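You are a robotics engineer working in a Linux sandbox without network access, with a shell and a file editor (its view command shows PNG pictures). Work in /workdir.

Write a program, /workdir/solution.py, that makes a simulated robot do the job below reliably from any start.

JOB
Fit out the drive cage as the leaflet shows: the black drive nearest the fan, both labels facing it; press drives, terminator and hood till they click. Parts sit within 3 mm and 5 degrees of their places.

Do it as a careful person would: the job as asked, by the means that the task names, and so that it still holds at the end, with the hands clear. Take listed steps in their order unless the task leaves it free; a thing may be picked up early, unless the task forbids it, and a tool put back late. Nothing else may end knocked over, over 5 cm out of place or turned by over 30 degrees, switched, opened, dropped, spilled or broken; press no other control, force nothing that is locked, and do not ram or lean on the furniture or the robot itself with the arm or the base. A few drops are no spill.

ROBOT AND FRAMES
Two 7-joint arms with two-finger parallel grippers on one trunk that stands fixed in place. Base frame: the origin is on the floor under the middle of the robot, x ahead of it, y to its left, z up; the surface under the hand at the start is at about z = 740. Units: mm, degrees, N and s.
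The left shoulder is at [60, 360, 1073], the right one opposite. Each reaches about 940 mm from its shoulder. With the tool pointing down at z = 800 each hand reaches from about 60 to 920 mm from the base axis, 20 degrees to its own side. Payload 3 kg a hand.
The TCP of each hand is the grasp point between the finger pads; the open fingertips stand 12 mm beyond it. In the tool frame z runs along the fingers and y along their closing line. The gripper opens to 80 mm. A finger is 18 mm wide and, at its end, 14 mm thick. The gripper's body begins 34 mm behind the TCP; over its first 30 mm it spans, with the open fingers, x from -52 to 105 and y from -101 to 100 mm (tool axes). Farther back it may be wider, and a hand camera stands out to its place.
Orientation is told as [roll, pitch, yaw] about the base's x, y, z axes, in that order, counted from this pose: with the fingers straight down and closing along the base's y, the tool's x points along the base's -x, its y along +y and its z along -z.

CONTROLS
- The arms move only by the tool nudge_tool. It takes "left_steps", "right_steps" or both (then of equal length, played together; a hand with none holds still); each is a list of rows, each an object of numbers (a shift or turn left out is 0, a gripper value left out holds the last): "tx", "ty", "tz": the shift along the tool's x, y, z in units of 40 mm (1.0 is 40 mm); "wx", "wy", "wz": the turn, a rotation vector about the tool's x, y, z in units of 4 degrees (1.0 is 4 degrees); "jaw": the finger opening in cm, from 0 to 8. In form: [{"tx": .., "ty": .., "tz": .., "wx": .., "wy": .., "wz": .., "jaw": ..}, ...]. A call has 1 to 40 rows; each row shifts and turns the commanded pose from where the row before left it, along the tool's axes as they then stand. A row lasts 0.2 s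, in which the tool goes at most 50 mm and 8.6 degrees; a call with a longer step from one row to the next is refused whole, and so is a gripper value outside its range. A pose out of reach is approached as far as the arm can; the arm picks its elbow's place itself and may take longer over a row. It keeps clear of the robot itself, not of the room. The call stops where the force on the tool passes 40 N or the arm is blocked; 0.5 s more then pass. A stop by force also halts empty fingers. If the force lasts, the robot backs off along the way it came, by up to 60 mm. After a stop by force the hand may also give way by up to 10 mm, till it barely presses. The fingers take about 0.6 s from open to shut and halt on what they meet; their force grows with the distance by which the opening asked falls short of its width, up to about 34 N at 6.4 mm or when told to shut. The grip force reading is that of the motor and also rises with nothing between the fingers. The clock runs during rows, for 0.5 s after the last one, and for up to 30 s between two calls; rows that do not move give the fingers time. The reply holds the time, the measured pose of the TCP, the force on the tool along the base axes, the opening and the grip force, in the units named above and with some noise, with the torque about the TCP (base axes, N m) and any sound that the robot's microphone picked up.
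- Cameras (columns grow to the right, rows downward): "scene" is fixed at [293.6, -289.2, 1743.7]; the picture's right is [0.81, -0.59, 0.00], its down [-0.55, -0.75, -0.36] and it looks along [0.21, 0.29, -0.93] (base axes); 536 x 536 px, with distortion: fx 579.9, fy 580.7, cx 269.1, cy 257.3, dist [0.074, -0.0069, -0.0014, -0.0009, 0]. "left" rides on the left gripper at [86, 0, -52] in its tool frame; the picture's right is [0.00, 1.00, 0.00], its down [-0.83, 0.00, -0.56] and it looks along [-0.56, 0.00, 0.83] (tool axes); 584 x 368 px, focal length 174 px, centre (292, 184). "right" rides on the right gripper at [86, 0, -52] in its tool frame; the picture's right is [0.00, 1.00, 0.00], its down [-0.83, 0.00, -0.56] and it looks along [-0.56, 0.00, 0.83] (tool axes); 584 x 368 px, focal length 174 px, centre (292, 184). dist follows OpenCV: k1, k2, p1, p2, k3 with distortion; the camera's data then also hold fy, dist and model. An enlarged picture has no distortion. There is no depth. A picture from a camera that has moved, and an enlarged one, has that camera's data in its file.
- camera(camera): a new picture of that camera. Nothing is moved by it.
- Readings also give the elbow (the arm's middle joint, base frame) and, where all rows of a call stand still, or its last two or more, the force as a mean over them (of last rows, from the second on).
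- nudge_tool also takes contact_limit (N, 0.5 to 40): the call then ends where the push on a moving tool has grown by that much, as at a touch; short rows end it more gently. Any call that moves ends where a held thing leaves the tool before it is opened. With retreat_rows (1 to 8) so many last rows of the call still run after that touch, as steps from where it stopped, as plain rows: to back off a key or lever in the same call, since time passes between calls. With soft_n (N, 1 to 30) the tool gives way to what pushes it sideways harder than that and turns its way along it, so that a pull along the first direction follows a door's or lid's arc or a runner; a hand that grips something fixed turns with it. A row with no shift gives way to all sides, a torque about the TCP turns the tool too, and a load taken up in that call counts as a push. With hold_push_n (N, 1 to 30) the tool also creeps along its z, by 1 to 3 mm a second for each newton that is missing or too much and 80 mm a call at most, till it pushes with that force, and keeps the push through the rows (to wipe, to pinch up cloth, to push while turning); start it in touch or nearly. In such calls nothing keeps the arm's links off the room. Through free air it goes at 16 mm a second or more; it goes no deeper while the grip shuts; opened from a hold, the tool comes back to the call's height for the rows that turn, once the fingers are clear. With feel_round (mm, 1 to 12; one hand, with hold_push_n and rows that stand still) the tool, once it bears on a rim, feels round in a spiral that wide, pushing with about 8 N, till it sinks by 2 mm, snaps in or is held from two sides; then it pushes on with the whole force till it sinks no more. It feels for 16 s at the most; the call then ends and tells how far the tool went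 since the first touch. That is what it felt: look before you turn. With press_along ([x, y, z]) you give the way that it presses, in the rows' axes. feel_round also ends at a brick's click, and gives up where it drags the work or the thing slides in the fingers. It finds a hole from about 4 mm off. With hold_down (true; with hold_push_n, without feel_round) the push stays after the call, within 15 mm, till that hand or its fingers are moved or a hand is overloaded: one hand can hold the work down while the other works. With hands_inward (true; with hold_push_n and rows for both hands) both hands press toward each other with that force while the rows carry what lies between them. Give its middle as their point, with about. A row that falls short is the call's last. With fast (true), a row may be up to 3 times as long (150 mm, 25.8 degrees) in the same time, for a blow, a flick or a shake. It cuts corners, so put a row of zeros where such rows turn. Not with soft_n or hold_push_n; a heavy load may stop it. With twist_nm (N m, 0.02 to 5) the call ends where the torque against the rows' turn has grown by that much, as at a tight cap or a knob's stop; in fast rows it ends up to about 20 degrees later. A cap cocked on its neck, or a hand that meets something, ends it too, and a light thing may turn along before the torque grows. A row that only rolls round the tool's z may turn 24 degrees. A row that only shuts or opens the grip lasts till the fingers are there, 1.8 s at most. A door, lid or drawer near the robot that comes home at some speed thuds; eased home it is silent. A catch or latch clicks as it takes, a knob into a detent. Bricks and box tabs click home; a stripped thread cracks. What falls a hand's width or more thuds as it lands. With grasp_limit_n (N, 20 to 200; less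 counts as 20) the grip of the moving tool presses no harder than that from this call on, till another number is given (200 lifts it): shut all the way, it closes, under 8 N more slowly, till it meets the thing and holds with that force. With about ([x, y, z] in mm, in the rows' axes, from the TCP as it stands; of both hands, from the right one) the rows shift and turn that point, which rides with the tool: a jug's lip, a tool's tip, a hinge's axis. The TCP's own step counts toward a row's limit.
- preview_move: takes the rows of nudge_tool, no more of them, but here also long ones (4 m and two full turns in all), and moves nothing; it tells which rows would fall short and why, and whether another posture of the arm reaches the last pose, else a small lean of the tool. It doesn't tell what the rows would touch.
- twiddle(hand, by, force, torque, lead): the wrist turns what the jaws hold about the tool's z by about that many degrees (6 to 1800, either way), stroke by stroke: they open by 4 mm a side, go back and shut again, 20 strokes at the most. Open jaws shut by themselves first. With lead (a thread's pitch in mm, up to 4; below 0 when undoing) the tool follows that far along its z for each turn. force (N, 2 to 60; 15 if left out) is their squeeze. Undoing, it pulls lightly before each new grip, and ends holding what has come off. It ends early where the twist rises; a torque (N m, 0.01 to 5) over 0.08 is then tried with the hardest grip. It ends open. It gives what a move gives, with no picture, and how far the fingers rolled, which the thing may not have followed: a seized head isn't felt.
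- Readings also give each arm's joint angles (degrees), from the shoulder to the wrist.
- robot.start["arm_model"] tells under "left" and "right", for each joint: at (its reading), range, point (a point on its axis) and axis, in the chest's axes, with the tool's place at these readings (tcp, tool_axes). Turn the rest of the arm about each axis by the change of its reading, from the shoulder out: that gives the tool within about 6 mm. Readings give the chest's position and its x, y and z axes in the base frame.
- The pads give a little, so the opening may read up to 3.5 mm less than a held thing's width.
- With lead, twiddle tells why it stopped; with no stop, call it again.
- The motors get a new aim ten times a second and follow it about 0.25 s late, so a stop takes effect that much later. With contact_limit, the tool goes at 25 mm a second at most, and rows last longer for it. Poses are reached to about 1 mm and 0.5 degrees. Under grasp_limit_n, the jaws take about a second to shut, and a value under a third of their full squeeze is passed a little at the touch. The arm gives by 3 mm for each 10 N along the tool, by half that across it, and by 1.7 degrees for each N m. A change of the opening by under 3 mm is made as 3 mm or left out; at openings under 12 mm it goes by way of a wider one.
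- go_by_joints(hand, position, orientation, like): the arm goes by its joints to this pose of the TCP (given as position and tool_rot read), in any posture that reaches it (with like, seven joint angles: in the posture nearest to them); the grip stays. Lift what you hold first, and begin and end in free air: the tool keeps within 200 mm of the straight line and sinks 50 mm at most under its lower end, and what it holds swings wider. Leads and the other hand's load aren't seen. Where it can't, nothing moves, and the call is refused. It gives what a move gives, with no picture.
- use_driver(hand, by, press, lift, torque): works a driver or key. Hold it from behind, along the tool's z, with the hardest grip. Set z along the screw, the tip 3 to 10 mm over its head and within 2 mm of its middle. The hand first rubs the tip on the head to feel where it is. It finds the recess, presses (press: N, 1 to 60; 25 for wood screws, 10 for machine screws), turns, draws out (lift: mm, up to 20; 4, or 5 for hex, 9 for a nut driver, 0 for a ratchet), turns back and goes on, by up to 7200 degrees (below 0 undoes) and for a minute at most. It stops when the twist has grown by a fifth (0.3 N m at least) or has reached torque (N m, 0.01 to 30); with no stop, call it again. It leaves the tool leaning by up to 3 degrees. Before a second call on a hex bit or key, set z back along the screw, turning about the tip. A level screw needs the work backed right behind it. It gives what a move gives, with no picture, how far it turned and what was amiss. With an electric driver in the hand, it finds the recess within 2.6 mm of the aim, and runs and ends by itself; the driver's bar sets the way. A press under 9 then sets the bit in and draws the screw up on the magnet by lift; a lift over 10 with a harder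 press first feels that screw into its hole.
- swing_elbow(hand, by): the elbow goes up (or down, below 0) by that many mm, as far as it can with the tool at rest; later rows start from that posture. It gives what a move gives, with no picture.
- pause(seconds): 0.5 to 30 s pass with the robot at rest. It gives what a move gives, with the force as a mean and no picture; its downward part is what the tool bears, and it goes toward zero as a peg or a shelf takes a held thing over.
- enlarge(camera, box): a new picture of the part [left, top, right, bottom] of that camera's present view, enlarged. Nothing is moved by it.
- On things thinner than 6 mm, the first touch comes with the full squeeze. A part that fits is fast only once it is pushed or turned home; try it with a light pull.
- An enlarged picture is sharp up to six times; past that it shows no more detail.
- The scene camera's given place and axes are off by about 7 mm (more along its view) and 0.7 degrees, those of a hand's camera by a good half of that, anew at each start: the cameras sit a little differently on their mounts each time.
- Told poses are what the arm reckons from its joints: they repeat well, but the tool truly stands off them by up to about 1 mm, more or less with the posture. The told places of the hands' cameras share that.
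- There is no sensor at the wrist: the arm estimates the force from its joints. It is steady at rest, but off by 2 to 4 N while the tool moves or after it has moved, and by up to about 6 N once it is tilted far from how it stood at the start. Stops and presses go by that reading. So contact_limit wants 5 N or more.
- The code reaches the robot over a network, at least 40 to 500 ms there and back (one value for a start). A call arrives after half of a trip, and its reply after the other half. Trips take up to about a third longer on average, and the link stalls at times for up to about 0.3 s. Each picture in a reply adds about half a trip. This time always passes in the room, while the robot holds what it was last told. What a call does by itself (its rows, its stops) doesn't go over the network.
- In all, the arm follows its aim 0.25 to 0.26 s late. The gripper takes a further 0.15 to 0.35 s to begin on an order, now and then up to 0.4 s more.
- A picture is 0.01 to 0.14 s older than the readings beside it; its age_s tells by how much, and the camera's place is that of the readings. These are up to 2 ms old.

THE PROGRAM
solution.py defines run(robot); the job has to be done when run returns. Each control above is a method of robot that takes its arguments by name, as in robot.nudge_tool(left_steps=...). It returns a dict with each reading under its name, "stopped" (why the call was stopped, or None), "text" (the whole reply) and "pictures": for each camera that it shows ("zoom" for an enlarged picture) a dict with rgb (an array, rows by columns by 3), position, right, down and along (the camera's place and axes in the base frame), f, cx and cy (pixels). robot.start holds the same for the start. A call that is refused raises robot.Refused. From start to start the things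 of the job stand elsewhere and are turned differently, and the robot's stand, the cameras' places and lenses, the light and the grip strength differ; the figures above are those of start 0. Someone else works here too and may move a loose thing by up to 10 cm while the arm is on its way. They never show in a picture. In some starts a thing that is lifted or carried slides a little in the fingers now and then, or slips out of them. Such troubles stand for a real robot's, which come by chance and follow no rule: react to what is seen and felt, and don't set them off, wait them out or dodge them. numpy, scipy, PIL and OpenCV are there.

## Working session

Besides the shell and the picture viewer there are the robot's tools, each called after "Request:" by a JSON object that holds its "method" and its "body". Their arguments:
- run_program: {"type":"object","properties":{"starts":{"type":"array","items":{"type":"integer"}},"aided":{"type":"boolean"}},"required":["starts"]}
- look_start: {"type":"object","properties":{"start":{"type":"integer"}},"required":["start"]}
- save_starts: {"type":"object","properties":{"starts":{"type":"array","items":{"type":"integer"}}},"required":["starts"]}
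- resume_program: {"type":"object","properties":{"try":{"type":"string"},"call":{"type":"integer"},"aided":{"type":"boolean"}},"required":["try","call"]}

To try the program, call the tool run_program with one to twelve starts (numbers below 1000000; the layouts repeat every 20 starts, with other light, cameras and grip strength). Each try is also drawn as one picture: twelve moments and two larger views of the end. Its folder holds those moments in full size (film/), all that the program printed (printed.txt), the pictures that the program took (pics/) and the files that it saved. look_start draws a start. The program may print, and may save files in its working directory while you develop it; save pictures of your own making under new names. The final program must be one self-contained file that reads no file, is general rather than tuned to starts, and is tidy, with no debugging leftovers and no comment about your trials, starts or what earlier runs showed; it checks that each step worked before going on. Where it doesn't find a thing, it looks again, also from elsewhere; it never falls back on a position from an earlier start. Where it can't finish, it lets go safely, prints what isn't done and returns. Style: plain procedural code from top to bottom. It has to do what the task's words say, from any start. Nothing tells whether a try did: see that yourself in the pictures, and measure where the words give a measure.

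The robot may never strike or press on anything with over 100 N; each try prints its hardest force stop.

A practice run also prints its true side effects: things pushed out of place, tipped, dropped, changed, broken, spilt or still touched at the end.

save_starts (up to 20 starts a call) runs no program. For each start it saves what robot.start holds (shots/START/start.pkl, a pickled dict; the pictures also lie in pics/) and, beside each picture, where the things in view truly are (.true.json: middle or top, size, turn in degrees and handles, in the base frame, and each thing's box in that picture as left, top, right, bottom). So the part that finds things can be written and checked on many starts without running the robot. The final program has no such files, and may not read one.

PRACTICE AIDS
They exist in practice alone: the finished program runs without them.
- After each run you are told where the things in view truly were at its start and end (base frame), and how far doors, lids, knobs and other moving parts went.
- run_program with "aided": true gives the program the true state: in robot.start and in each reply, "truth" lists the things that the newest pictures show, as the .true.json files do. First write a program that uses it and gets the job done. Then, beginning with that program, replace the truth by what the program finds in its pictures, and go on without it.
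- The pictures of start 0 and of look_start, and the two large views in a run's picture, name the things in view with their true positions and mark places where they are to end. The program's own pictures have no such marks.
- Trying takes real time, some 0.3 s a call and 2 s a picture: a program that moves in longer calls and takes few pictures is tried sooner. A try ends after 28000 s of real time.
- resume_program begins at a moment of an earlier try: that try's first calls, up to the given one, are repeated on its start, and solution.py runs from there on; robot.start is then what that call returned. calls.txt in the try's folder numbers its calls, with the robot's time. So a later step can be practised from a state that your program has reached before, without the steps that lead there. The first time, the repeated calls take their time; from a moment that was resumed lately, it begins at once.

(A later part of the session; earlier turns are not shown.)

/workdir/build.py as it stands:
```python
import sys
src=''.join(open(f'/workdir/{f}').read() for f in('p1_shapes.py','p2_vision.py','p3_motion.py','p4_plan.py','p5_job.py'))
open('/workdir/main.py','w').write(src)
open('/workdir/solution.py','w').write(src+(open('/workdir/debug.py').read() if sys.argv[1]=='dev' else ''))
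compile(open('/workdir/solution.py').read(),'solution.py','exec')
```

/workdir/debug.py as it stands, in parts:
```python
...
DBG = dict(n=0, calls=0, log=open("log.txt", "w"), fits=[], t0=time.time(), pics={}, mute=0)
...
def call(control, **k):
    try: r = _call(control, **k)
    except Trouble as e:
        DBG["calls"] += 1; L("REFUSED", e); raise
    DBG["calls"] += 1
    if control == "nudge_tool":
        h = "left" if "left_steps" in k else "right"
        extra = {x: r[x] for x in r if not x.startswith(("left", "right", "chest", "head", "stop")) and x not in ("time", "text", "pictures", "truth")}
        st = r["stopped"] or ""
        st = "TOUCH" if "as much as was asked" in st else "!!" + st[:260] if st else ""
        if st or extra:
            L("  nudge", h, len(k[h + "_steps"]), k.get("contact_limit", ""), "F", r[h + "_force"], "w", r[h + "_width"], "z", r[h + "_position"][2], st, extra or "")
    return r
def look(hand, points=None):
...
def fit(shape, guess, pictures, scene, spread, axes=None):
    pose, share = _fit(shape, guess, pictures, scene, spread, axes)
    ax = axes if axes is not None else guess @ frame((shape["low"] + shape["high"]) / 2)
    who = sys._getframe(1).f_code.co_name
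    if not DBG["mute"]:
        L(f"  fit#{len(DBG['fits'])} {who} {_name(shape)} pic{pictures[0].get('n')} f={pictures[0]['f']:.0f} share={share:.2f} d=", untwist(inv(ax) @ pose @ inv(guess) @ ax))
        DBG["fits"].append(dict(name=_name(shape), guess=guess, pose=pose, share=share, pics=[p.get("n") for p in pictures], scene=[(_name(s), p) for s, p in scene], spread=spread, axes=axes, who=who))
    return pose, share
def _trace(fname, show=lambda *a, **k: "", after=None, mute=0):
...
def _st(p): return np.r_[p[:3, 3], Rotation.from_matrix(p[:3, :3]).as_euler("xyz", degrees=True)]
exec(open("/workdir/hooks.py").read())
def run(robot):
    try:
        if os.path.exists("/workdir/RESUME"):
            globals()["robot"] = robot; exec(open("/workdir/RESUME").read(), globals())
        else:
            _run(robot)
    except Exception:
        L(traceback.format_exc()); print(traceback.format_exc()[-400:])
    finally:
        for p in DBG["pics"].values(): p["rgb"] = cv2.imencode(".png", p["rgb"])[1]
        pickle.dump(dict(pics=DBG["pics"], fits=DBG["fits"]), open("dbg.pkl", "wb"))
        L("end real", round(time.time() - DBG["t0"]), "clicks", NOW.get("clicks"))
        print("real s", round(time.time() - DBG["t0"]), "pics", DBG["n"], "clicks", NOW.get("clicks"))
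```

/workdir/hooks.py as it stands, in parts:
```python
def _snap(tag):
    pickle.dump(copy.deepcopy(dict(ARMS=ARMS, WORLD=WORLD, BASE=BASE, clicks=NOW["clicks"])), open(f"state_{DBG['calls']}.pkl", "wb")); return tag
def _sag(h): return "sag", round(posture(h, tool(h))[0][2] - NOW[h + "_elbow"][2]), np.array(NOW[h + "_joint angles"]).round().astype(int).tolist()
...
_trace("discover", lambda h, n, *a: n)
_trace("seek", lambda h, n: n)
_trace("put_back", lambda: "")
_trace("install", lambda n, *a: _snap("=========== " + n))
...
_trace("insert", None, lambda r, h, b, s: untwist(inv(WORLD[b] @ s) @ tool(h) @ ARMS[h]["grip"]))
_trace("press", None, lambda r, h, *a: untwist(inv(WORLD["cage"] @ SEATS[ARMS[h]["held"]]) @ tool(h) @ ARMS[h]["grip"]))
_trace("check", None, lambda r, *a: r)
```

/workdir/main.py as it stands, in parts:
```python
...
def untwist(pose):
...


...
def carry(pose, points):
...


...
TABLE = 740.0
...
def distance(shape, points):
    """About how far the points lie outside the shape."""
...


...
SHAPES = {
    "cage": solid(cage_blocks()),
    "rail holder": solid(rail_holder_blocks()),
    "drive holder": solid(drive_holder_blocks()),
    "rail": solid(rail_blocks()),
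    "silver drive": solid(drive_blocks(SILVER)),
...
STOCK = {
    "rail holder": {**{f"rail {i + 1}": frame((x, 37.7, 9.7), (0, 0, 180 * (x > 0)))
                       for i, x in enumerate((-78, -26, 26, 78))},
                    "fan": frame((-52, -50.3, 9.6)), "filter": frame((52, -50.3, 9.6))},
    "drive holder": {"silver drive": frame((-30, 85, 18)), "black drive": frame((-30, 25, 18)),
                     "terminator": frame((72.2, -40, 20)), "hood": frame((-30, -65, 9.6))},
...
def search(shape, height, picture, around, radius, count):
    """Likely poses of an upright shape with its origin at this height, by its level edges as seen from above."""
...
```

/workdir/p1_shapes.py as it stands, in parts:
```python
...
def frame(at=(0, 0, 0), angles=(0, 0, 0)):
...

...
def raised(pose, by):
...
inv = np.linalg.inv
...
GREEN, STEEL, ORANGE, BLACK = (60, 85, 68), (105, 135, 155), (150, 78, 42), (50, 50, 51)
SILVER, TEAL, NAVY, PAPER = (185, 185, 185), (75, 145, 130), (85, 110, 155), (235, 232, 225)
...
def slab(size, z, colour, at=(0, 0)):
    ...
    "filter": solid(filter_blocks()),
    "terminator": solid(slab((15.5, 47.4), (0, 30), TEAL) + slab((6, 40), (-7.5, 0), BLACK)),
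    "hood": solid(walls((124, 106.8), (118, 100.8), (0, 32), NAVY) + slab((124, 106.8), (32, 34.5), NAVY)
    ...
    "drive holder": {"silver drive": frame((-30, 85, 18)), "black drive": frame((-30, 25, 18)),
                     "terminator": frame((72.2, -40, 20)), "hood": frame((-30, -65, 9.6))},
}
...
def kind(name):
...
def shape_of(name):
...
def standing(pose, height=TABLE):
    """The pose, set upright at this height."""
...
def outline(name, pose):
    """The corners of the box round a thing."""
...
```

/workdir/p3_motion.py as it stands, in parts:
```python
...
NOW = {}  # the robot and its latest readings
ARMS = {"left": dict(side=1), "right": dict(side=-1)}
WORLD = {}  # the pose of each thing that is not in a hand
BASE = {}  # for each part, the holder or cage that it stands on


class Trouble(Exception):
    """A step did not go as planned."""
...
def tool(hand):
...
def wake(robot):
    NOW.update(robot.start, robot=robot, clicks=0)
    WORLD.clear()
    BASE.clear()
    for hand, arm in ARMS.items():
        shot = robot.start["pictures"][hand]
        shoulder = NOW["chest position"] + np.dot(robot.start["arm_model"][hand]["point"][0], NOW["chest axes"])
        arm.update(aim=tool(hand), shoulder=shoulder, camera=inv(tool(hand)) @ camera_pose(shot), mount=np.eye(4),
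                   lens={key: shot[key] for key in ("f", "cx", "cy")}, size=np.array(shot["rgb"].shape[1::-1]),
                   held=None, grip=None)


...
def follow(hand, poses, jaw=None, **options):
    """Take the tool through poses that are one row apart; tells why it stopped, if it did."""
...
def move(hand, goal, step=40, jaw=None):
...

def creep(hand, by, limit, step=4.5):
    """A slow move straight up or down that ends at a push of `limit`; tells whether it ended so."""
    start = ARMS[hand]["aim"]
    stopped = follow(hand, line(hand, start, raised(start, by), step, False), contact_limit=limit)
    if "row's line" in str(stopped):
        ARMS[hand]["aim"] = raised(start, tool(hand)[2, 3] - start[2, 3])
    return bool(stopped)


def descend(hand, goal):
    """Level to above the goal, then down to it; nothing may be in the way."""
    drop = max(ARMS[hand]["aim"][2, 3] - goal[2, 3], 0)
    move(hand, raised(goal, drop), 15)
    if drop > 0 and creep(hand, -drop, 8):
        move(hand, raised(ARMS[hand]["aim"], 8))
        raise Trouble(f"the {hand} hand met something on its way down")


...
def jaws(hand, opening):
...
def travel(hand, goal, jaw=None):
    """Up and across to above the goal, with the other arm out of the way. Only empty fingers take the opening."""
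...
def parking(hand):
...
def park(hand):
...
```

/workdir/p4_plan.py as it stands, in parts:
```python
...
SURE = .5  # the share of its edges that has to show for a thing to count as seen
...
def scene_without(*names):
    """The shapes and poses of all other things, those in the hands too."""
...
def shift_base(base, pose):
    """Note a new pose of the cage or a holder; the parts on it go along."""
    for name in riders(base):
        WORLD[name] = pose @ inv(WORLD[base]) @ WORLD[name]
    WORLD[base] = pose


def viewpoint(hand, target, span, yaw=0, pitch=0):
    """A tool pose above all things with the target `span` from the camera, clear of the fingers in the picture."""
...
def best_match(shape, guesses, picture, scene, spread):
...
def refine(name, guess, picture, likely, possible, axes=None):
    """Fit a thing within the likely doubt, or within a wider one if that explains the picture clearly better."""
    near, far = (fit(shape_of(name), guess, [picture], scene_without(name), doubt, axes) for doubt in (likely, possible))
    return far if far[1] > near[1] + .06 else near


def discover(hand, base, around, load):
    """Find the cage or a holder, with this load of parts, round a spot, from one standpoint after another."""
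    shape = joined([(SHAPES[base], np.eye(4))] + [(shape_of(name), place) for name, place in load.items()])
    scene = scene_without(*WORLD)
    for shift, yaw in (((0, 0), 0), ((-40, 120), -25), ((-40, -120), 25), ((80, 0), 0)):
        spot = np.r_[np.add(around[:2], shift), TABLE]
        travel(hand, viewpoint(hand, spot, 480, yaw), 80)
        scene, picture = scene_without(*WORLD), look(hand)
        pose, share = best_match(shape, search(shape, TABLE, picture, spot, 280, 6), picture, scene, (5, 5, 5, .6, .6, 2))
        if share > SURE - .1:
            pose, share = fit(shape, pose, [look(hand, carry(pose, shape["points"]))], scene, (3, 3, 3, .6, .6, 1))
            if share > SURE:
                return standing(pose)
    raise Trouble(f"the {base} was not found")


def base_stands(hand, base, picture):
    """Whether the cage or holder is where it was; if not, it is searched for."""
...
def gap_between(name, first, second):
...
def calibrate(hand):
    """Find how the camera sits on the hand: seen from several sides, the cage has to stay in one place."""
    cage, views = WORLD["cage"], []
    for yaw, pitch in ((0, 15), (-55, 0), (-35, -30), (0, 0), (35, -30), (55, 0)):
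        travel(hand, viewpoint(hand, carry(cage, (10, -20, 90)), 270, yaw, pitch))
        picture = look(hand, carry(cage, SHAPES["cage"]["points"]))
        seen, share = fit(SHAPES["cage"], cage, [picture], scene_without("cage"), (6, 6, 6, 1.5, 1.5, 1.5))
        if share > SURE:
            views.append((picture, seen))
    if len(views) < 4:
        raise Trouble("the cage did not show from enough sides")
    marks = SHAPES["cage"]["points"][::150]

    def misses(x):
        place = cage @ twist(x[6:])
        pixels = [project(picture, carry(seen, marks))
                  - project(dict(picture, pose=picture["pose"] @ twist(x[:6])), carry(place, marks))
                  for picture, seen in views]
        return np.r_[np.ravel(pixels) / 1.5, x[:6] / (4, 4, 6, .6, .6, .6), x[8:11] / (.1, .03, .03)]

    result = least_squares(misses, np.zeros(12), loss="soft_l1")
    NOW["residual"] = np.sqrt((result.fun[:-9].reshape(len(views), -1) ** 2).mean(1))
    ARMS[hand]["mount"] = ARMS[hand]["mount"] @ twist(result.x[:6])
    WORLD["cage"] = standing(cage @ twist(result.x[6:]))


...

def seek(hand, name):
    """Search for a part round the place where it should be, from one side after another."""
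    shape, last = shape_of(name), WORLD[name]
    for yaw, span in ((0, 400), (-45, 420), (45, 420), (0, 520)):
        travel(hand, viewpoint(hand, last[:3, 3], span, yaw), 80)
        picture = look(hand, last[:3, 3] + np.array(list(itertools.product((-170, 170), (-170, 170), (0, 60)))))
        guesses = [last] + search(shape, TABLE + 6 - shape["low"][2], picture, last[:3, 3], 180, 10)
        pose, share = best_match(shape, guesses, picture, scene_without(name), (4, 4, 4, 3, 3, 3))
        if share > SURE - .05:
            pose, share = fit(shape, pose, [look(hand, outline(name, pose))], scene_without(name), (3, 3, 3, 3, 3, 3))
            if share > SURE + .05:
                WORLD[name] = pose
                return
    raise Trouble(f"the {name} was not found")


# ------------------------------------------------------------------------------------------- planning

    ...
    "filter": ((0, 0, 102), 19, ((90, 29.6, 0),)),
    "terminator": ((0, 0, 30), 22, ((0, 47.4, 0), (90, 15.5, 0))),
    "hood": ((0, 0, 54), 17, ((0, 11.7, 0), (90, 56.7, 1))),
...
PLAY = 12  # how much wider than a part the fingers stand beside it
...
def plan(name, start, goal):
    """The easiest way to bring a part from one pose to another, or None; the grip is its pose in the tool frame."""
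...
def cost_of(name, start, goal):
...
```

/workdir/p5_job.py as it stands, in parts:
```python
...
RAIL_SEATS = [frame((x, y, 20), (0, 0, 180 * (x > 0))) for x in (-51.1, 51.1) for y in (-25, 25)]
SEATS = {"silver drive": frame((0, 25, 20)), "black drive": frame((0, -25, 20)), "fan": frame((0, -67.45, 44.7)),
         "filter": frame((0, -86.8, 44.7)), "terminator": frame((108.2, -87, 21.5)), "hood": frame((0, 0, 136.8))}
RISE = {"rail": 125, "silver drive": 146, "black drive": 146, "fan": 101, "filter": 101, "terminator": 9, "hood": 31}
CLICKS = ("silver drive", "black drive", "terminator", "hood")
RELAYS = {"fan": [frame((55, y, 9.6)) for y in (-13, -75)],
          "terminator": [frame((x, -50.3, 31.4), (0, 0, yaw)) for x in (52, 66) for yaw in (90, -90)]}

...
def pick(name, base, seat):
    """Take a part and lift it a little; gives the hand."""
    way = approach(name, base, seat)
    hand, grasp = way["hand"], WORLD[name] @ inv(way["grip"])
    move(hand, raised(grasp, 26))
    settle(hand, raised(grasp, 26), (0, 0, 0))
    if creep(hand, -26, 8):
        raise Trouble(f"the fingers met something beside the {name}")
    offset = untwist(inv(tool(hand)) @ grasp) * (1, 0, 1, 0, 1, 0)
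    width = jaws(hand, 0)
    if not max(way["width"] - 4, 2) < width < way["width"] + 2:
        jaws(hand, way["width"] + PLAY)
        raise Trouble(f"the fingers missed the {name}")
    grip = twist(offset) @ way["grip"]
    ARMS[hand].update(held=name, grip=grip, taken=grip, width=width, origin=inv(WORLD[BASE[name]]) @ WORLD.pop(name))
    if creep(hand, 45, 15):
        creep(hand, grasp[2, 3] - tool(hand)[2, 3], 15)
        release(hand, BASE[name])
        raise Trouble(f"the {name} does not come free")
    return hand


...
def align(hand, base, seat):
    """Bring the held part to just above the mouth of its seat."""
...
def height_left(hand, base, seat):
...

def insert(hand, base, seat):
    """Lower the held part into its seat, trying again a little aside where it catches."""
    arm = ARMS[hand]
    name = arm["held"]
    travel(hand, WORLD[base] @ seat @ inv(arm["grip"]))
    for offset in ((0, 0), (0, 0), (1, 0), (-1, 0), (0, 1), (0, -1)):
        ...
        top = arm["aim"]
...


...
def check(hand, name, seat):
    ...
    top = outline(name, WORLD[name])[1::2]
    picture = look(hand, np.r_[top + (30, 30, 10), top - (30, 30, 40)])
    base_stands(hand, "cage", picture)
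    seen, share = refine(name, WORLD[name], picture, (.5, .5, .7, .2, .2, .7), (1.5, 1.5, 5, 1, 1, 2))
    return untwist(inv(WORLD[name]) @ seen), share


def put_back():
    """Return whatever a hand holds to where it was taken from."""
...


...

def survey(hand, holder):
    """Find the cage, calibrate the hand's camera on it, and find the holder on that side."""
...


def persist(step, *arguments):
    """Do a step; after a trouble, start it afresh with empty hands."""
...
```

```bash
cd /workdir && python3 - <<'E'
s=open('p1_shapes.py').read()
s=s.replace('slab((15.5, 47.4), (0, 30), TEAL) + slab((6, 40), (-7.5, 0), BLACK)','slab((15, 47.4), (0, 30.3), TEAL) + slab((2, 40), (-8, 0), SILVER)')
s=s.replace('frame((72.2, -40, 20))','frame((72.2, -40, 20.4))')
open('p1_shapes.py','w').write(s)

s=open('p3_motion.py').read()
a=s.index('def creep(');b=s.index('def descend(')
s=s[:a]+'''def creep(hand, by, limit):
    """A move straight up or down, slowest near both ends, that ends at a push of `limit`; tells whether it did."""
    start, way = ARMS[hand]["aim"], [0]
    while way[-1] < abs(by):
        way.append(min(way[-1] + (4.9 if 26 < way[-1] < abs(by) - 18 else 2.2), abs(by)))
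    stopped = follow(hand, [raised(start, np.sign(by) * gone) for gone in way[1:]], contact_limit=limit)
    if "row's line" in str(stopped):
        ARMS[hand]["aim"] = raised(start, tool(hand)[2, 3] - start[2, 3])
    return bool(stopped)


def push(hand, force):
    """Bear straight down with this force for two seconds."""
    follow(hand, [ARMS[hand]["aim"]] * 10, hold_push_n=force, press_along=(-tool(hand)[2, :3]).tolist())
    ARMS[hand]["aim"] = tool(hand)


'''+s[b:]
open('p3_motion.py','w').write(s)

s=open('p4_plan.py').read()
s=s.replace("WORLD[name] = pose @ inv(WORLD[base]) @ WORLD[name]","WORLD[name] = standing(pose) @ inv(standing(WORLD[base])) @ WORLD[name]")
s=s.replace('''    near, far = (fit(shape_of(name), guess, [picture], scene_without(name), doubt, axes) for doubt in (likely, possible))
''','''    near = fit(shape_of(name), guess, [picture], scene_without(name), likely, axes)
    far = fit(shape_of(name), guess, [picture], scene_without(name), possible, axes)
''')
s=s.replace("    scene = scene_without(*WORLD)\n","")
s=s.replace('((0, 47.4, 0), (90, 15.5, 0))','((0, 47.4, 0), (90, 16, 0))')
open('p4_plan.py','w').write(s)

s=open('p5_job.py').read()
s=s.replace('frame((108.2, -87, 21.5))','frame((108.2, -87, 23.4))').replace('"terminator": 9,','"terminator": 7,').replace('-50.3, 31.4)','-50.3, 33.4)')
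a=s.index('def insert(');b=s.index('def survey(')
s=s[:a]+'''def sink(hand, base, seat):
    """Lower the held part as far as it goes; once it is in the mouth, a light catch gets another push."""
    for limit in (7, 8, 11):
        touched = creep(hand, -height_left(hand, base, seat) - 9, limit)
        if not touched or not 7 < height_left(hand, base, seat) < RISE[kind(ARMS[hand]["held"])] - 22:
            break
    return height_left(hand, base, seat) if touched else np.inf


def press(hand, clicks):
    """Press the held part home, harder and harder; tells whether it has clicked."""
    for force in (22, 26, 30):
        push(hand, force)
        if NOW["clicks"] > clicks:
            return True
    return False


def insert(hand, base, seat):
    """Put the held part into its seat, trying again a little aside where it catches."""
    arm, clicks = ARMS[hand], NOW["clicks"]
    name = arm["held"]
    latches = name in CLICKS and base == "cage"
    travel(hand, WORLD[base] @ seat @ inv(arm["grip"]))
    for offset in ((0, 0), (0, 0), (1, 0), (-1, 0), (0, 1), (0, -1)):
        align(hand, base, seat @ frame((*offset, 0)))
        top = arm["aim"]
        height = sink(hand, base, seat)
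        if height < 9 and press(hand, clicks) if latches else height < 3.5:
            return
        if creep(hand, top[2, 3] - arm["aim"][2, 3], 14) and latches and height_left(hand, base, seat) < 2:
            return
    raise Trouble(f"the {name} does not go home")


def release(hand, base):
    arm = ARMS[hand]
    name, arm["held"] = arm["held"], None
    WORLD[name], BASE[name] = tool(hand) @ arm["grip"], base
    jaws(hand, arm["width"] + PLAY)
    move(hand, raised(arm["aim"], 45), 10)


def seated(hand, name, seat):
    """Whether a part that has been let go is seen in its seat, from here or from a second standpoint."""
    for yaw in (None, -30, 30):
        top = outline(name, WORLD["cage"] @ seat)[1::2]
        if yaw is not None:
            travel(hand, viewpoint(hand, top.mean(0), 200, yaw))
        if base_stands(hand, "cage", look(hand, np.r_[top + (30, 30, 10), top - (30, 30, 40)])):
            place = WORLD["cage"] @ seat
            seen, share = refine(name, place, NOW["picture"], (.5, .5, .7, .2, .2, .7), (1.5, 1.5, 5, 1, 1, 2))
            if share > SURE - .05 and gap_between(name, seen, place) < 3:
                WORLD[name] = standing(WORLD["cage"]) @ seat
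                return True
    return False


def put_back():
    """Return whatever a hand holds to where it was taken from, or at least set it down there."""
    for hand, arm in ARMS.items():
        if arm["held"]:
            base = BASE[arm["held"]]
            try:
                insert(hand, base, arm["origin"])
            except Trouble:
                if arm["held"]:
                    travel(hand, WORLD[base] @ arm["origin"] @ inv(arm["grip"]))
                    creep(hand, -height_left(hand, base, arm["origin"]) - 25, 7)
            if arm["held"]:
                release(hand, base)


def install(name, seat):
    if name == "hood":
        seat = min((seat, seat @ frame(angles=(0, 0, 180))), key=lambda s: cost_of(name, WORLD[name], WORLD["cage"] @ s))
    if name in RELAYS and plan(name, WORLD[name], WORLD["cage"] @ seat) is None:
        spot = min(RELAYS[name], key=lambda spot: cost_of(name, WORLD[name], WORLD["rail holder"] @ spot)
                   + cost_of(name, WORLD["rail holder"] @ spot, WORLD["cage"] @ seat))
        hand = pick(name, "rail holder", spot)
        insert(hand, "rail holder", spot)
        release(hand, "rail holder")
    hand = pick(name, "cage", seat)
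    insert(hand, "cage", seat)
    release(hand, "cage")
    if not seated(hand, name, seat):
        if name not in CLICKS:
            raise Trouble(f"the {name} does not sit in its place")
        print(f"the {name} has clicked, but it does not show clearly in its place")


'''+s[b:]
s=s.replace('''        if base_stands(hand, "cage", look(hand, np.r_[top + (30, 30, 10), top - (30, 30, 40)])):
''','''        picture = look(hand, np.r_[top + (30, 30, 10), top - (30, 30, 40)])
        if base_stands(hand, "cage", picture):
''').replace('NOW["picture"]','picture')
a=s.index('def run(')
s=s[:a]+'''def run(robot):
    wake(robot)
    rails = [f"rail {i}" for i in (1, 2, 3, 4)]
    to_do = rails + list(SEATS)
    try:
        for hand, arm in ARMS.items():
            move(hand, raised(arm["aim"], max(parking(hand)[2, 3] - arm["aim"][2, 3], 0)))
        persist(survey, "right", "drive holder")
        persist(survey, "left", "rail holder")
        costs = np.array([[cost_of(name, WORLD[name], WORLD["cage"] @ seat) for seat in RAIL_SEATS] for name in rails])
        seats = {rails[i]: RAIL_SEATS[j] for i, j in zip(*linear_sum_assignment((costs + 1) ** 2))} | SEATS
        while to_do:
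            persist(install, to_do[0], seats[to_do[0]])
            to_do.pop(0)
    except Trouble as trouble:
        print(f"Giving up: {trouble}.")
    try:
        put_back()
        for hand in ARMS:
            park(hand)
    except Trouble as trouble:
        print(f"The hands could not be cleared: {trouble}.")
    print(f"Not done: {', '.join(to_do)}." if to_do else "The cage is fitted out.")
'''
open('p5_job.py','w').write(s)
s=open('hooks.py').read()
s=s.replace('_trace("check", None, lambda r, *a: r)','_trace("seated", None, lambda r, *a: r)\n_trace("sink", None, lambda r, *a: round(r, 1))\n_trace("push", None, lambda r, h, f: (f, NOW[h + "_force"], NOW[h + "_position"], NOW["text"][-300:] if DBG.setdefault("once", DBG["calls"]) == DBG["calls"] else ""))\n_trace("jaws", None, lambda r, h, *a: (r, NOW[h + "_force"], NOW[h + "_position"][2]))')
open('hooks.py','w').write(s)
s=open('debug.py').read()
s=s.replace("who = sys._getframe(1).f_code.co_name","who = sys._getframe(1).f_code.co_name\n    if who == 'refine': who = sys._getframe(2).f_code.co_name")
open('debug.py','w').write(s)
E
python3 build.py dev; cat > lg.py <<'E'
"""lg.py run: compact digest of logs"""
import sys,glob,re
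for d in sorted(glob.glob(f'/workdir/runs/{sys.argv[1]}*')):
    L=open(d+'/log.txt').read().splitlines();print('##',d.split('/')[-1],L[-1][:60])
    out=[];cur=''
    for l in L:
        m=re.match(r'\[\s*(\d+)\s+(\d+)\]\s+(.*)',l)
        if not m:
            if 'Error' in l: out.append(l)
            continue
        n,t,x=m.groups()
        if '=====' in x: out.append(cur);cur=f"[{n}] {x.split('= ')[-1]}:"
        elif x.startswith('fit#'):
            k=re.match(r'fit#(\d+) (\S+) (.*) pic\d+ f=\d+ share=(\S+)',x)
            if float(k[4])<float(sys.argv[2] if len(sys.argv)>2 else .53): cur+=f" #{k[1]}:{k[2][:4]}:{k[3]}={k[4]}"
        elif x.startswith('pick ->'): cur+=' '+x[10].upper()
        elif x.startswith('sink'): cur+=' sink'+x[7:]
        elif x.startswith('push ->'): cur+=' p'+x[9:11]
        elif x.startswith('press'): cur+=' z'+re.findall(r'-?\d+\.\d*',x)[2]
        elif x.startswith('seated'): cur+=' ok' if 'True' in x else ' NOTSEEN'
        elif x.startswith(('seek','discover','put_back')): cur+=f' <{x}@{n}>'
        elif x.startswith('calibrate ->'): cur+=' cal'+x[x.rindex('array(')+6:-2].replace(' ','')
        elif x.startswith(('TROUBLE in install','TROUBLE in survey','REFUSED')): cur+=f' !{n}[{x[18:110]}]'
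        elif '!!' in x: cur+=f" !!{n}[{x[x.index('!!')+2:][:110]}]"
        if 'heard' in x: cur+=' *'+x[x.index("'heard'")+10:].split("'")[0]
    print('\n'.join(out+[cur]))
E
```

```text
(no output)
```

Request:
{"method": "run_program", "body": {"starts": [0,5,12,7], "aided": true}}

```text
start 0: the program ran to its end; ended at 531 s after 228 calls; force stops 2, the hardest at 40 N; side effects: none; picture: runs/013_start0/film.png
truly, at the start (base frame, mm): drive cage middle [627.0, -92.0, 812.0], turned 69.0 degrees; guide rail middle [594.0, 268.0, 823.0], turned 91.0 degrees; guide rail middle [595.0, 216.0, 823.0], turned 91.0 degrees; guide rail middle [596.0, 164.0, 823.0], turned -89.0 degrees; guide rail middle [597.0, 112.0, 823.0], turned -89.0 degrees; fan cassette middle [507.0, 240.0, 801.0], turned -89.0 degrees; dust filter middle [509.0, 136.0, 801.0], turned -89.0 degrees; silver disk drive middle [657.0, -335.0, 828.0], turned -93.0 degrees; black disk drive middle [598.0, -331.0, 828.0], turned -93.0 degrees; terminator middle [528.0, -429.0, 771.0], turned -93.0 degrees; cage hood middle [508.0, -326.0, 777.0], turned -93.0 degrees; rail holder middle [558.0, 189.0, 762.0], turned -89.0 degrees; drive holder middle [572.0, -360.0, 765.0], turned -93.0 degrees; drive cage leaflet middle [898.0, 25.0, 873.0], turned -92.0 degrees
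truly, at the end (base frame, mm): drive cage middle [627.0, -92.0, 812.0], turned 69.0 degrees; guide rail middle [547.0, -142.0, 833.0], turned -111.0 degrees; guide rail middle [630.0, -64.0, 833.0], turned 69.0 degrees; guide rail middle [584.0, -47.0, 833.0], turned 69.0 degrees; guide rail middle [593.0, -161.0, 833.0], turned -111.0 degrees; fan cassette middle [507.0, 240.0, 801.0], turned -89.0 degrees; dust filter middle [509.0, 136.0, 801.0], turned -89.0 degrees; silver disk drive middle [565.0, -95.0, 830.0], turned 69.0 degrees; black disk drive middle [598.0, -331.0, 828.0], turned -93.0 degrees; terminator middle [528.0, -429.0, 771.0], turned -93.0 degrees; cage hood middle [508.0, -326.0, 777.0], turned -93.0 degrees
the right arm did not arrive (out of reach); trying again
the right arm did not arrive (out of reach); trying again
the right arm did not arrive (stopped in row 2 (right hand): the force on the tool passed its limit at 40 N (the readings are from after the stop); the commanded pose is now the measured one); trying again
Giving up: the right arm did not arrive (stopped in row 2 (right hand): the force on the tool passed its limit at 40 N (the readings are from after the stop); the commanded pose is now the measured one).
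Not done: silver drive, black drive, fan, filter, terminator, hood.
real s 563 pics 58 clicks 4

start 5: the program ran to its end; ended at 455 s after 225 calls; force stops 1, the hardest at 40 N; side effects: none; picture: runs/013_start5/film.png
truly, at the start (base frame, mm): drive cage middle [759.0, -144.0, 812.0], turned -12.0 degrees; guide rail middle [753.0, 218.0, 823.0], turned 88.0 degrees; guide rail middle [751.0, 166.0, 823.0], turned 88.0 degrees; guide rail middle [749.0, 114.0, 823.0], turned -92.0 degrees; guide rail middle [747.0, 62.0, 823.0], turned -92.0 degrees; fan cassette middle [664.0, 196.0, 801.0], turned -92.0 degrees; dust filter middle [660.0, 92.0, 801.0], turned -92.0 degrees; silver disk drive middle [806.0, -376.0, 828.0], turned -86.0 degrees; black disk drive middle [747.0, -380.0, 828.0], turned -86.0 degrees; terminator middle [690.0, -487.0, 771.0], turned -86.0 degrees; cage hood middle [629.0, -379.0, 777.0], turned 105.0 degrees; rail holder middle [712.0, 142.0, 762.0], turned -92.0 degrees; drive holder middle [725.0, -412.0, 765.0], turned -86.0 degrees
truly, at the end (base frame, mm): drive cage middle [759.0, -144.0, 812.0], turned -12.0 degrees; guide rail middle [697.0, -72.0, 833.0], turned 168.0 degrees; guide rail middle [687.0, -121.0, 833.0], turned 168.0 degrees; guide rail middle [797.0, -94.0, 833.0], turned -12.0 degrees; guide rail middle [787.0, -143.0, 833.0], turned -12.0 degrees; fan cassette middle [664.0, 196.0, 801.0], turned -92.0 degrees; dust filter middle [660.0, 92.0, 801.0], turned -92.0 degrees; silver disk drive middle [747.0, -83.0, 830.0], turned -12.0 degrees; black disk drive middle [747.0, -380.0, 828.0], turned -86.0 degrees; terminator middle [690.0, -487.0, 771.0], turned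 -86.0 degrees; cage hood middle [629.0, -379.0, 777.0], turned 105.0 degrees
the right arm did not arrive (out of reach); trying again
the right arm did not arrive (stopped in row 2 (right hand): the force on the tool passed its limit at 40 N (the readings are from after the stop); the commanded pose is now the measured one); trying again
the right arm did not arrive (out of reach); trying again
Giving up: the silver drive does not come free.
Not done: silver drive, black drive, fan, filter, terminator, hood.
real s 478 pics 60 clicks 4

start 12: the program ran to its end; ended at 412 s after 227 calls; force stops 0; side effects: none; picture: runs/013_start12/film.png
truly, at the start (base frame, mm): drive cage middle [712.0, -90.0, 812.0], turned 119.0 degrees; guide rail middle [718.0, 266.0, 823.0], turned 88.0 degrees; guide rail middle [716.0, 214.0, 823.0], turned 88.0 degrees; guide rail middle [714.0, 162.0, 823.0], turned -92.0 degrees; guide rail middle [712.0, 110.0, 823.0], turned -92.0 degrees; fan cassette middle [629.0, 243.0, 801.0], turned -92.0 degrees; dust filter middle [625.0, 139.0, 801.0], turned -92.0 degrees; silver disk drive middle [743.0, -316.0, 828.0], turned -87.0 degrees; black disk drive middle [683.0, -318.0, 828.0], turned -87.0 degrees; terminator middle [624.0, -423.0, 771.0], turned -87.0 degrees; cage hood middle [559.0, -319.0, 777.0], turned 161.0 degrees; drive holder middle [660.0, -350.0, 765.0], turned -87.0 degrees
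truly, at the end (base frame, mm): drive cage middle [712.0, -90.0, 812.0], turned 119.0 degrees; guide rail middle [650.0, -95.0, 833.0], turned 119.0 degrees; guide rail middle [693.0, -71.0, 833.0], turned 119.0 degrees; guide rail middle [700.0, -185.0, 833.0], turned -61.0 degrees; guide rail middle [743.0, -161.0, 833.0], turned -61.0 degrees; fan cassette middle [629.0, 243.0, 801.0], turned -92.0 degrees; dust filter middle [625.0, 139.0, 801.0], turned -92.0 degrees; silver disk drive middle [674.0, -140.0, 830.0], turned 119.0 degrees; black disk drive middle [683.0, -318.0, 828.0], turned -87.0 degrees; terminator middle [624.0, -423.0, 771.0], turned -87.0 degrees; cage hood middle [559.0, -319.0, 777.0], turned 161.0 degrees
the right arm did not arrive (out of reach); trying again
the silver drive does not come free; trying again
the right arm did not arrive (out of reach); trying again
Giving up: the right arm did not arrive (out of reach).
Not done: silver drive, black drive, fan, filter, terminator, hood.
real s 465 pics 59 clicks 3

start 7: the program ran to its end; ended at 267 s after 148 calls; force stops 0; side effects: none; picture: runs/013_start7/film.png
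truly, at the start (base frame, mm): drive cage middle [580.0, -42.0, 812.0], turned -99.0 degrees; guide rail middle [608.0, 318.0, 823.0], turned 90.0 degrees; guide rail middle [608.0, 266.0, 823.0], turned 90.0 degrees; guide rail middle [608.0, 214.0, 823.0], turned -90.0 degrees; guide rail middle [608.0, 162.0, 823.0], turned -90.0 degrees; fan cassette middle [481.0, 262.0, 801.0], turned 102.0 degrees; dust filter middle [520.0, 188.0, 801.0], turned -90.0 degrees; silver disk drive middle [663.0, -272.0, 828.0], turned -85.0 degrees; black disk drive middle [604.0, -277.0, 828.0], turned -85.0 degrees; terminator middle [549.0, -384.0, 771.0], turned -85.0 degrees; cage hood middle [458.0, -262.0, 775.0], turned 175.0 degrees; drive holder middle [582.0, -309.0, 765.0], turned -85.0 degrees; rail holder middle [570.0, 240.0, 762.0], turned -90.0 degrees; drive cage leaflet middle [920.0, -82.0, 873.0], turned -93.0 degrees
truly, at the end (base frame, mm): drive cage middle [580.0, -42.0, 812.0], turned -99.0 degrees; guide rail middle [599.0, 32.0, 833.0], turned 81.0 degrees; guide rail middle [648.0, 25.0, 833.0], turned 81.0 degrees; guide rail middle [583.0, -70.0, 833.0], turned -99.0 degrees; guide rail middle [632.0, -77.0, 833.0], turned -99.0 degrees; fan cassette middle [481.0, 262.0, 801.0], turned 102.0 degrees; dust filter middle [520.0, 188.0, 801.0], turned -90.0 degrees; silver disk drive middle [664.0, -272.0, 828.0], turned -85.0 degrees; black disk drive middle [604.0, -277.0, 828.0], turned -85.0 degrees; terminator middle [549.0, -384.0, 771.0], turned -85.0 degrees; cage hood middle [458.0, -262.0, 775.0], turned 175.0 degrees
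the silver drive slipped out of the fingers; trying again
no arm can bring the silver drive to its place; trying again
no arm can bring the silver drive to its place; trying again
Giving up: no arm can bring the silver drive to its place.
Not done: silver drive, black drive, fan, filter, terminator, hood.
real s 267 pics 48 clicks 0
```

```bash
cd /workdir; python3 lg.py 013 | cut -c1-420; sed -n '/=========== silver/,$p' runs/013_start0/log.txt | sed -n 14,26p | cut -c1-500; sed -n '/=========== silver/,$p' runs/013_start7/log.txt | sed -n 1,22p | cut -c1-400
```

```text
## 013_start0 [228   531] end real 563 clicks 4
[151   362]   nudge right 4 7 F [0.3, 0.6, -2.4] w 25.8 z 902.5 TOUCH 
[151   362]   sink -> 1.4
[152   365]   nudge right 10  F [-7.0, -4.1, 16.7] w 25.8 z 901.0  {'heard': 'snap'}
[152   365]   push -> (22, [-7.0, -4.1, 16.7], [564.7, -95.6, 901.0], ": 33.7\nright_joint angles: [43.5, 18.1, -16.0, 122.8, 7.7, 39.9, -46.8]\nright_elbow: [201.0, -257.1, 1349.2]\nright joints allow a turn about the tool's z of: [200.0, -170.0]\nchest position: [-0.4, -0.0, 1073.0]\nchest axes: [[1.0, 0.0, 0.0005], [0.0, 1.0, 0.0001], [-0.0005, -0.0001, 1.0]]\nheard: snap")
[152   365]   press -> [ 0.77 -0.45 -0.06 -0.22 -0.16  0.2 ]
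[152   365]   insert -> [ 0.77 -0.45 -0.06 -0.22 -0.16  0.2 ]
[154   369]   jaws -> (37.9, [0.3, -0.2, 0.2], 901.0)
[155   371] TROUBLE in install the right arm did not arrive (out of reach)
[155   371] put_back 
[155   371] install =========== silver drive
[158   374]   fit#83 base_stands cage pic47 f=283 share=0.71 d= [ 0.57  0.17  0.22 -0.01  0.11  0.02]
[159   374]   fit#84 part_stands silver drive pic48 f=381 share=0.75 d= [-0.41 -0.19  0.02  0.    0.02 -0.08]
[159   374]   fit#85 part_stands silver drive pic48 f=381 share=0.80 d= [-1.58  0.3   0.72  0.38  0.57 -0.06]
[137   240] install =========== silver drive
[140   251]   fit#76 base_stands drive holder pic47 f=304 share=0.71 d= [ 0.17 -0.67  0.33  0.21  0.03 -0.11]
[141   251]   fit#77 part_stands silver drive pic48 f=363 share=0.91 d= [-0.57  0.67  0.05  0.01  0.    0.06]
[141   251]   fit#78 part_stands silver drive pic48 f=363 share=0.94 d= [-0.14  0.75  0.55  0.06 -0.15  0.05]
[146   259]   jaws -> (26.0, [0.6, 1.3, -0.3], 898.9)
[147   262]   nudge right 20 15 F [0.8, 1.3, -0.2] w 0.0 z 935.3 !!stopped in row 16 (right hand): the held thing left the tool; the commanded pose is now the measured one 
[147   262] TROUBLE in pick the silver drive slipped out of the fingers
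[147   262] TROUBLE in install the silver drive slipped out of the fingers
[147   262] put_back 
[147   262] install =========== silver drive
[147   262] TROUBLE in pick no arm can bring the silver drive to its place
[147   262] TROUBLE in install no arm can bring the silver drive to its place
[147   262] put_back 
[147   262] install =========== silver drive
[147   262] TROUBLE in pick no arm can bring the silver drive to its place
[147   262] TROUBLE in install no arm can bring the silver drive to its place
[147   262] put_back 
[147   262] install =========== silver drive
[147   262] TROUBLE in pick no arm can bring the silver drive to its place
[147   262] TROUBLE in install no arm can bring the silver drive to its place
[147   262] put_back 
[148   267] end real 267 clicks 0Traceback (most recent call last):
  File "/workdir/lg.py", line 25, in <module>
    if 'heard' in x: cur+=' *'+x[x.index("'heard'")+10:].split("'")[0]
                                 ~~~~~~~^^^^^^^^^^^
ValueError: substring not found
```

```bash
cd /workdir && sed -i "s/if 'heard' in x: cur/if \"'heard'\" in x: cur/" lg.py && python3 lg.py 013 | grep -v "^\[.*silver" | cut -c1-300; cat > RESUME <<'E'
hand='left'
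def show(t,r): print(t,r[hand+'_position'],r[hand+'_tool_rot'],'F',r[hand+'_force'],r.get('heard'),(r['stopped'] or '')[:150])
r=robot.nudge_tool(left_steps=[{}]*10,hold_push_n=26,press_along=[0,0,1]);show('push',r);print(r['text'][:200])
r=robot.nudge_tool(left_steps=[{}]*4);show('still',r)
r=robot.nudge_tool(left_steps=[{'jaw':6}]);show('open',r)
r=robot.nudge_tool(left_steps=[{}]*4);show('still',r)
for i in range(3):
    r=robot.nudge_tool(left_steps=[{'tz':-.125}]*2);show('up10',r)
E
python3 build.py dev
```

```text
## 013_start0 [228   531] end real 563 clicks 4
 <discover cage@2> cal[0.17,0.09,0.19,0.29,0.12,0.14] <discover drive holder@18> <discover cage@23> cal[0.19,0.21,0.19,0.09,0.41,0.23] <discover rail holder@39>
[44] rail 1: L sink 0.2 ok
[64] rail 2: L sink 0.0 ok
[86] rail 3: L sink -0.7 ok
[108] rail 4: R sink -0.3 ok
## 013_start12 [227   412] end real 465 clicks 3
 <discover cage@2> cal[0.19,0.07,0.23,0.1,0.07,0.11] <discover drive holder@18> #11:take:hood=0.14 <seek hood@23> <discover cage@26> cal[0.12,0.22,0.34,0.16,0.27,0.18] <discover rail holder@42>
[47] rail 1: L sink -0.2 ok
[72] rail 2: L sink 0.0 ok
[95] rail 3: R sink -0.1 ok
[117] rail 4: R sink -0.6 ok
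## 013_start5 [225   455] end real 478 clicks 4
 <discover cage@2> cal[0.34,0.3,0.27,0.25,0.15,0.16] <discover drive holder@18> #10:take:terminator=0.48 <seek terminator@23> #12:take:hood=0.14 <seek hood@26> <discover cage@29> cal[0.1,0.26,0.41,0.18,0.28,0.2] <discover rail holder@45>
[50] rail 1: L sink -0.2 ok
[71] rail 2: L sink -0.0 ok
[95] rail 3: R sink -0.2 ok
[117] rail 4: R sink -0.8 ok
## 013_start7 [148   267] end real 267 clicks 0
 <discover cage@2> cal[0.2,0.06,0.27,0.14,0.08,0.12] <discover drive holder@18> #11:take:hood=0.18 <seek hood@23> <discover cage@26> cal[0.23,0.22,0.35,0.12,0.59,0.53] <discover rail holder@42> #25:take:fan=0.22 <seek fan@47>
[50] rail 1: L sink 0.4 ok
[73] rail 2: L sink 0.1 ok
[95] rail 3: L sink 0.1 ok
[115] rail 4: L sink 0.4 ok
```

Request:
{"method": "resume_program", "body": {"try": "010_start0", "call": 303, "aided": true}}

```text
start 0: the program ran to its end; ended at 686 s after 7 calls; force stops 0; side effects: none; picture: runs/014_start0/film.png
truly, at the start (base frame, mm): drive cage middle [627.0, -92.0, 812.0], turned 69.0 degrees; guide rail middle [594.0, 268.0, 823.0], turned 91.0 degrees; guide rail middle [595.0, 216.0, 823.0], turned 91.0 degrees; guide rail middle [596.0, 164.0, 823.0], turned -89.0 degrees; guide rail middle [597.0, 112.0, 823.0], turned -89.0 degrees; fan cassette middle [507.0, 240.0, 801.0], turned -89.0 degrees; dust filter middle [509.0, 136.0, 801.0], turned -89.0 degrees; silver disk drive middle [657.0, -335.0, 828.0], turned -93.0 degrees; black disk drive middle [598.0, -331.0, 828.0], turned -93.0 degrees; terminator middle [528.0, -429.0, 771.0], turned -93.0 degrees; cage hood middle [508.0, -326.0, 777.0], turned -93.0 degrees; rail holder middle [558.0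, 189.0, 762.0], turned -89.0 degrees; drive holder middle [572.0, -360.0, 765.0], turned -93.0 degrees; drive cage leaflet middle [898.0, 25.0, 873.0], turned -92.0 degrees
truly, at the end (base frame, mm): drive cage middle [627.0, -92.0, 812.0], turned 69.0 degrees; guide rail middle [546.0, -143.0, 833.0], turned -111.0 degrees; guide rail middle [630.0, -64.0, 833.0], turned 69.0 degrees; guide rail middle [583.0, -47.0, 833.0], turned 69.0 degrees; guide rail middle [593.0, -161.0, 833.0], turned -111.0 degrees; fan cassette middle [651.0, -128.0, 836.0], turned 69.0 degrees; dust filter middle [669.0, -135.0, 836.0], turned 69.0 degrees; silver disk drive middle [565.0, -95.0, 830.0], turned 69.0 degrees; black disk drive middle [612.0, -113.0, 830.0], turned 69.0 degrees; terminator middle [709.0, -34.0, 775.0], turned 68.0 degrees; cage hood middle [508.0, -326.0, 777.0], turned -93.0 degrees; drive cage leaflet middle [898.0, 25.0, 873.0], turned -92.0 degrees; rail holder middle [558.0, 189.0, 762.0], turned -89.0 degrees; drive holder middle [572.0, -360.0, 765.0], turned -93.0 degrees
push [708.7, -33.5, 783.1] [-0.1, -0.1, -111.5] F [-7.2, 4.4, 21.4] snap 
time: 675.3
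left_position: [708.7, -33.5, 783.1]
left_tool_rot: [-0.1, -0.1, -111.5]
left_force: [-7.2, 4.4, 21.4]
left_mean force: [-8.38, 4.61, 22.28]
left_moment: [0.08, -0.08, 0.03]
left_width: 47
still [708.7, -33.5, 783.1] [0.0, -0.1, -111.5] F [-6.4, 3.9, 20.3] None 
open [708.7, -33.4, 783.1] [-0.1, -0.1, -111.5] F [-0.2, 0.5, 1.2] None 
still [708.7, -33.5, 783.2] [-0.1, -0.1, -111.5] F [-0.3, 0.6, 1.2] None 
up10 [708.7, -33.1, 782.4] [-0.1, -0.1, -111.5] F [0.9, 0.4, -0.2] None 
up10 [707.9, -33.6, 792.9] [-0.1, -0.1, -111.6] F [0.1, -0.5, -0.1] None 
up10 [708.1, -32.9, 802.3] [-0.1, -0.1, -111.5] F [-0.5, -0.4, 0.3] None 
real s 23 pics 0 clicks None
```

```bash
cd /workdir && rm RESUME && python3 - <<'E'
s=open('p3_motion.py').read()
a=s.index('def push(');b=s.index('def descend(')
s=s[:a]+s[b:]
s=s.replace('''            name, arm["held"] = arm["held"], None
            WORLD[name] = standing(tool(hand) @ arm["grip"])
            raise Trouble(f"the {name} slipped out of the fingers")''','''            name = arm["held"]
            WORLD[name] = WORLD[BASE[name]] @ arm["origin"]
            arm.update(held=None, lost=(name, tool(hand) @ arm["grip"]))
            raise Trouble(f"the {name} slipped out of the fingers")''')
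s=s.replace("held=None, grip=None)","held=None, lost=None)")
s=s.replace('''BASE = {}  # for each part, the holder or cage that it stands on
''','''BASE = {}  # for each part, the holder or cage that it stands on
CLICKED = set()
''').replace("    BASE.clear()\n","    BASE.clear()\n    CLICKED.clear()\n")
open('p3_motion.py','w').write(s)

s=open('p4_plan.py').read()
s=s.replace('''    NOW["residual"] = np.sqrt((result.fun[:-9].reshape(len(views), -1) ** 2).mean(1))
''','''    NOW["residual"] = np.sqrt((result.fun[:-9].reshape(len(views), -1) ** 2).mean(1))
    if NOW["residual"].max() > 1.3:
        raise Trouble("the views of the cage do not agree")
''')
a=s.index('def seek(');b=s.index('# ------------------------------------------------------------------------------------------- planning')
s=s[:a]+'''def seek(hand, name, hints=()):
    """Search for a part round its last place, or round the first of the hinted poses, from one side after another."""
    shape, hints = shape_of(name), [*hints, WORLD[name]]
    spot = np.r_[hints[0][:2, 3], TABLE]
    for yaw, span in ((0, 400), (-45, 420), (45, 420), (0, 520)):
        travel(hand, viewpoint(hand, spot, span, yaw), 80)
        picture = look(hand, spot + np.array(list(itertools.product((-170, 170), (-170, 170), (0, 60)))))
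        guesses = hints + search(shape, TABLE + 6 - shape["low"][2], picture, spot, 180, 10)
        pose, share = best_match(shape, guesses, picture, scene_without(name), (4, 4, 4, 3, 3, 3))
        if share > SURE - .05:
            pose, share = fit(shape, pose, [look(hand, outline(name, pose))], scene_without(name), (3, 3, 3, 3, 3, 3))
            if share > SURE + .05:
                WORLD[name] = pose
                return
    raise Trouble(f"the {name} was not found")


'''+s[b:]
open('p4_plan.py','w').write(s)

s=open('p5_job.py').read()
a=s.index('def press(');b=s.index('def insert(')
s=s[:a]+'''def press(hand, clicks):
    """Press the held part home, harder and harder, and ease off again; tells whether it has clicked."""
    arm, slack = ARMS[hand], NOW[hand + "_force"][2] + 4
    for force in (22, 26, 30, 30):
        follow(hand, [arm["aim"]] * 12, hold_push_n=force, press_along=(-tool(hand)[2, :3]).tolist())
        if NOW["clicks"] > clicks:
            CLICKED.add(arm["held"])
            break
    for _ in range(5):
        if NOW[hand + "_force"][2] > slack:
            follow(hand, [raised(arm["aim"], .3 * (NOW[hand + "_force"][2] - slack) + 1)] * 2)
    arm["aim"] = tool(hand)
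    return NOW["clicks"] > clicks


'''+s[b:]
s=s.replace('''height_left(hand, base, seat) < 2:
            return''','''height_left(hand, base, seat) < 2:
            CLICKED.add(name)
            return''')
s=s.replace('''    ARMS[hand].update(held=name, grip=grip, taken=grip, width=width, origin=inv(WORLD[BASE[name]]) @ WORLD.pop(name))
''','''    ARMS[hand].update(held=name, grip=grip, taken=grip, width=width, goal=WORLD[base] @ seat,
                      origin=inv(WORLD[BASE[name]]) @ WORLD.pop(name))
''')
a=s.index('def put_back(');b=s.index('def install(')
s=s[:a]+'''def put_back(hand):
    """Return the held part to where it was taken from, or at least set it down there."""
    arm = ARMS[hand]
    base = "cage" if arm["held"] in CLICKED else BASE[arm["held"]]
    if arm["held"] not in CLICKED:
        try:
            insert(hand, base, arm["origin"])
        except Trouble:
            if not arm["held"]:
                return
            travel(hand, WORLD[base] @ arm["origin"] @ inv(arm["grip"]))
            creep(hand, -height_left(hand, base, arm["origin"]) - 25, 7)
    release(hand, base)


def recover():
    """Empty the hands, and find a part that has slipped out."""
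    for hand, arm in ARMS.items():
        if arm["held"]:
            put_back(hand)
        if arm["lost"]:
            (name, pose), arm["lost"] = arm["lost"], None
            seek(hand, name, [standing(pose, TABLE - shape_of(name)["low"][2]), arm["goal"]])
            BASE[name] = min(("cage", *STOCK), key=lambda base: distance(SHAPES[base], carry(inv(WORLD[base]) @ WORLD[name], [(0, 0, 0)])))


'''+s[b:]
s=s.replace('''def install(name, seat):
''','''def install(name, seat):
    if name in CLICKED:
        return
''')
s=s.replace("        put_back()\n    return step","        recover()\n    return step")
s=s.replace('''        put_back()
        for hand in ARMS:
            park(hand)
''','''        for hand in ARMS:
            if ARMS[hand]["held"]:
                put_back(hand)
        for hand in ARMS:
            park(hand)
''')
open('p5_job.py','w').write(s)
s=open('hooks.py').read()
import re
s='\n'.join(l for l in s.splitlines() if not l.startswith(('_trace("push"','_trace("jaws"')))+'\n'
s=s.replace('_trace("put_back", lambda: "")','_trace("put_back", lambda h: h)').replace('_trace("seek", lambda h, n: n)','_trace("seek", lambda h, n, *a: n, lambda r, h, n, *a: _st(WORLD[n]))')
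s=s.replace('lambda r, h, *a: untwist(inv(WORLD["cage"] @ SEATS[ARMS[h]["held"]]) @ tool(h) @ ARMS[h]["grip"]))','lambda r, h, *a: (untwist(inv(WORLD["cage"] @ SEATS[ARMS[h]["held"]]) @ tool(h) @ ARMS[h]["grip"]), NOW[h + "_force"]))')
s=s.replace("BASE=BASE,","BASE=BASE, CLICKED=CLICKED,")
open('hooks.py','w').write(s)
s=open('debug.py').read()
s=s.replace('if st or extra:','if st or extra or "hold_push_n" in k:').replace('k.get("contact_limit", "")','k.get("contact_limit", "push%s" % k["hold_push_n"] if "hold_push_n" in k else "")')
open('debug.py','w').write(s)
s=open('lg.py').read()
s=s.replace("elif x.startswith('push ->'): cur+=' p'+x[9:11]","elif x.startswith('nudge') and ' push' in x: cur+=' p'+x[x.index(' push')+5:][:2]").replace("elif x.startswith(('seek','discover','put_back'))","elif x.startswith(('seek','discover','put_back')) and '->' not in x")
open('lg.py','w').write(s)
E
python3 build.py dev
```

```text
(no output)
```

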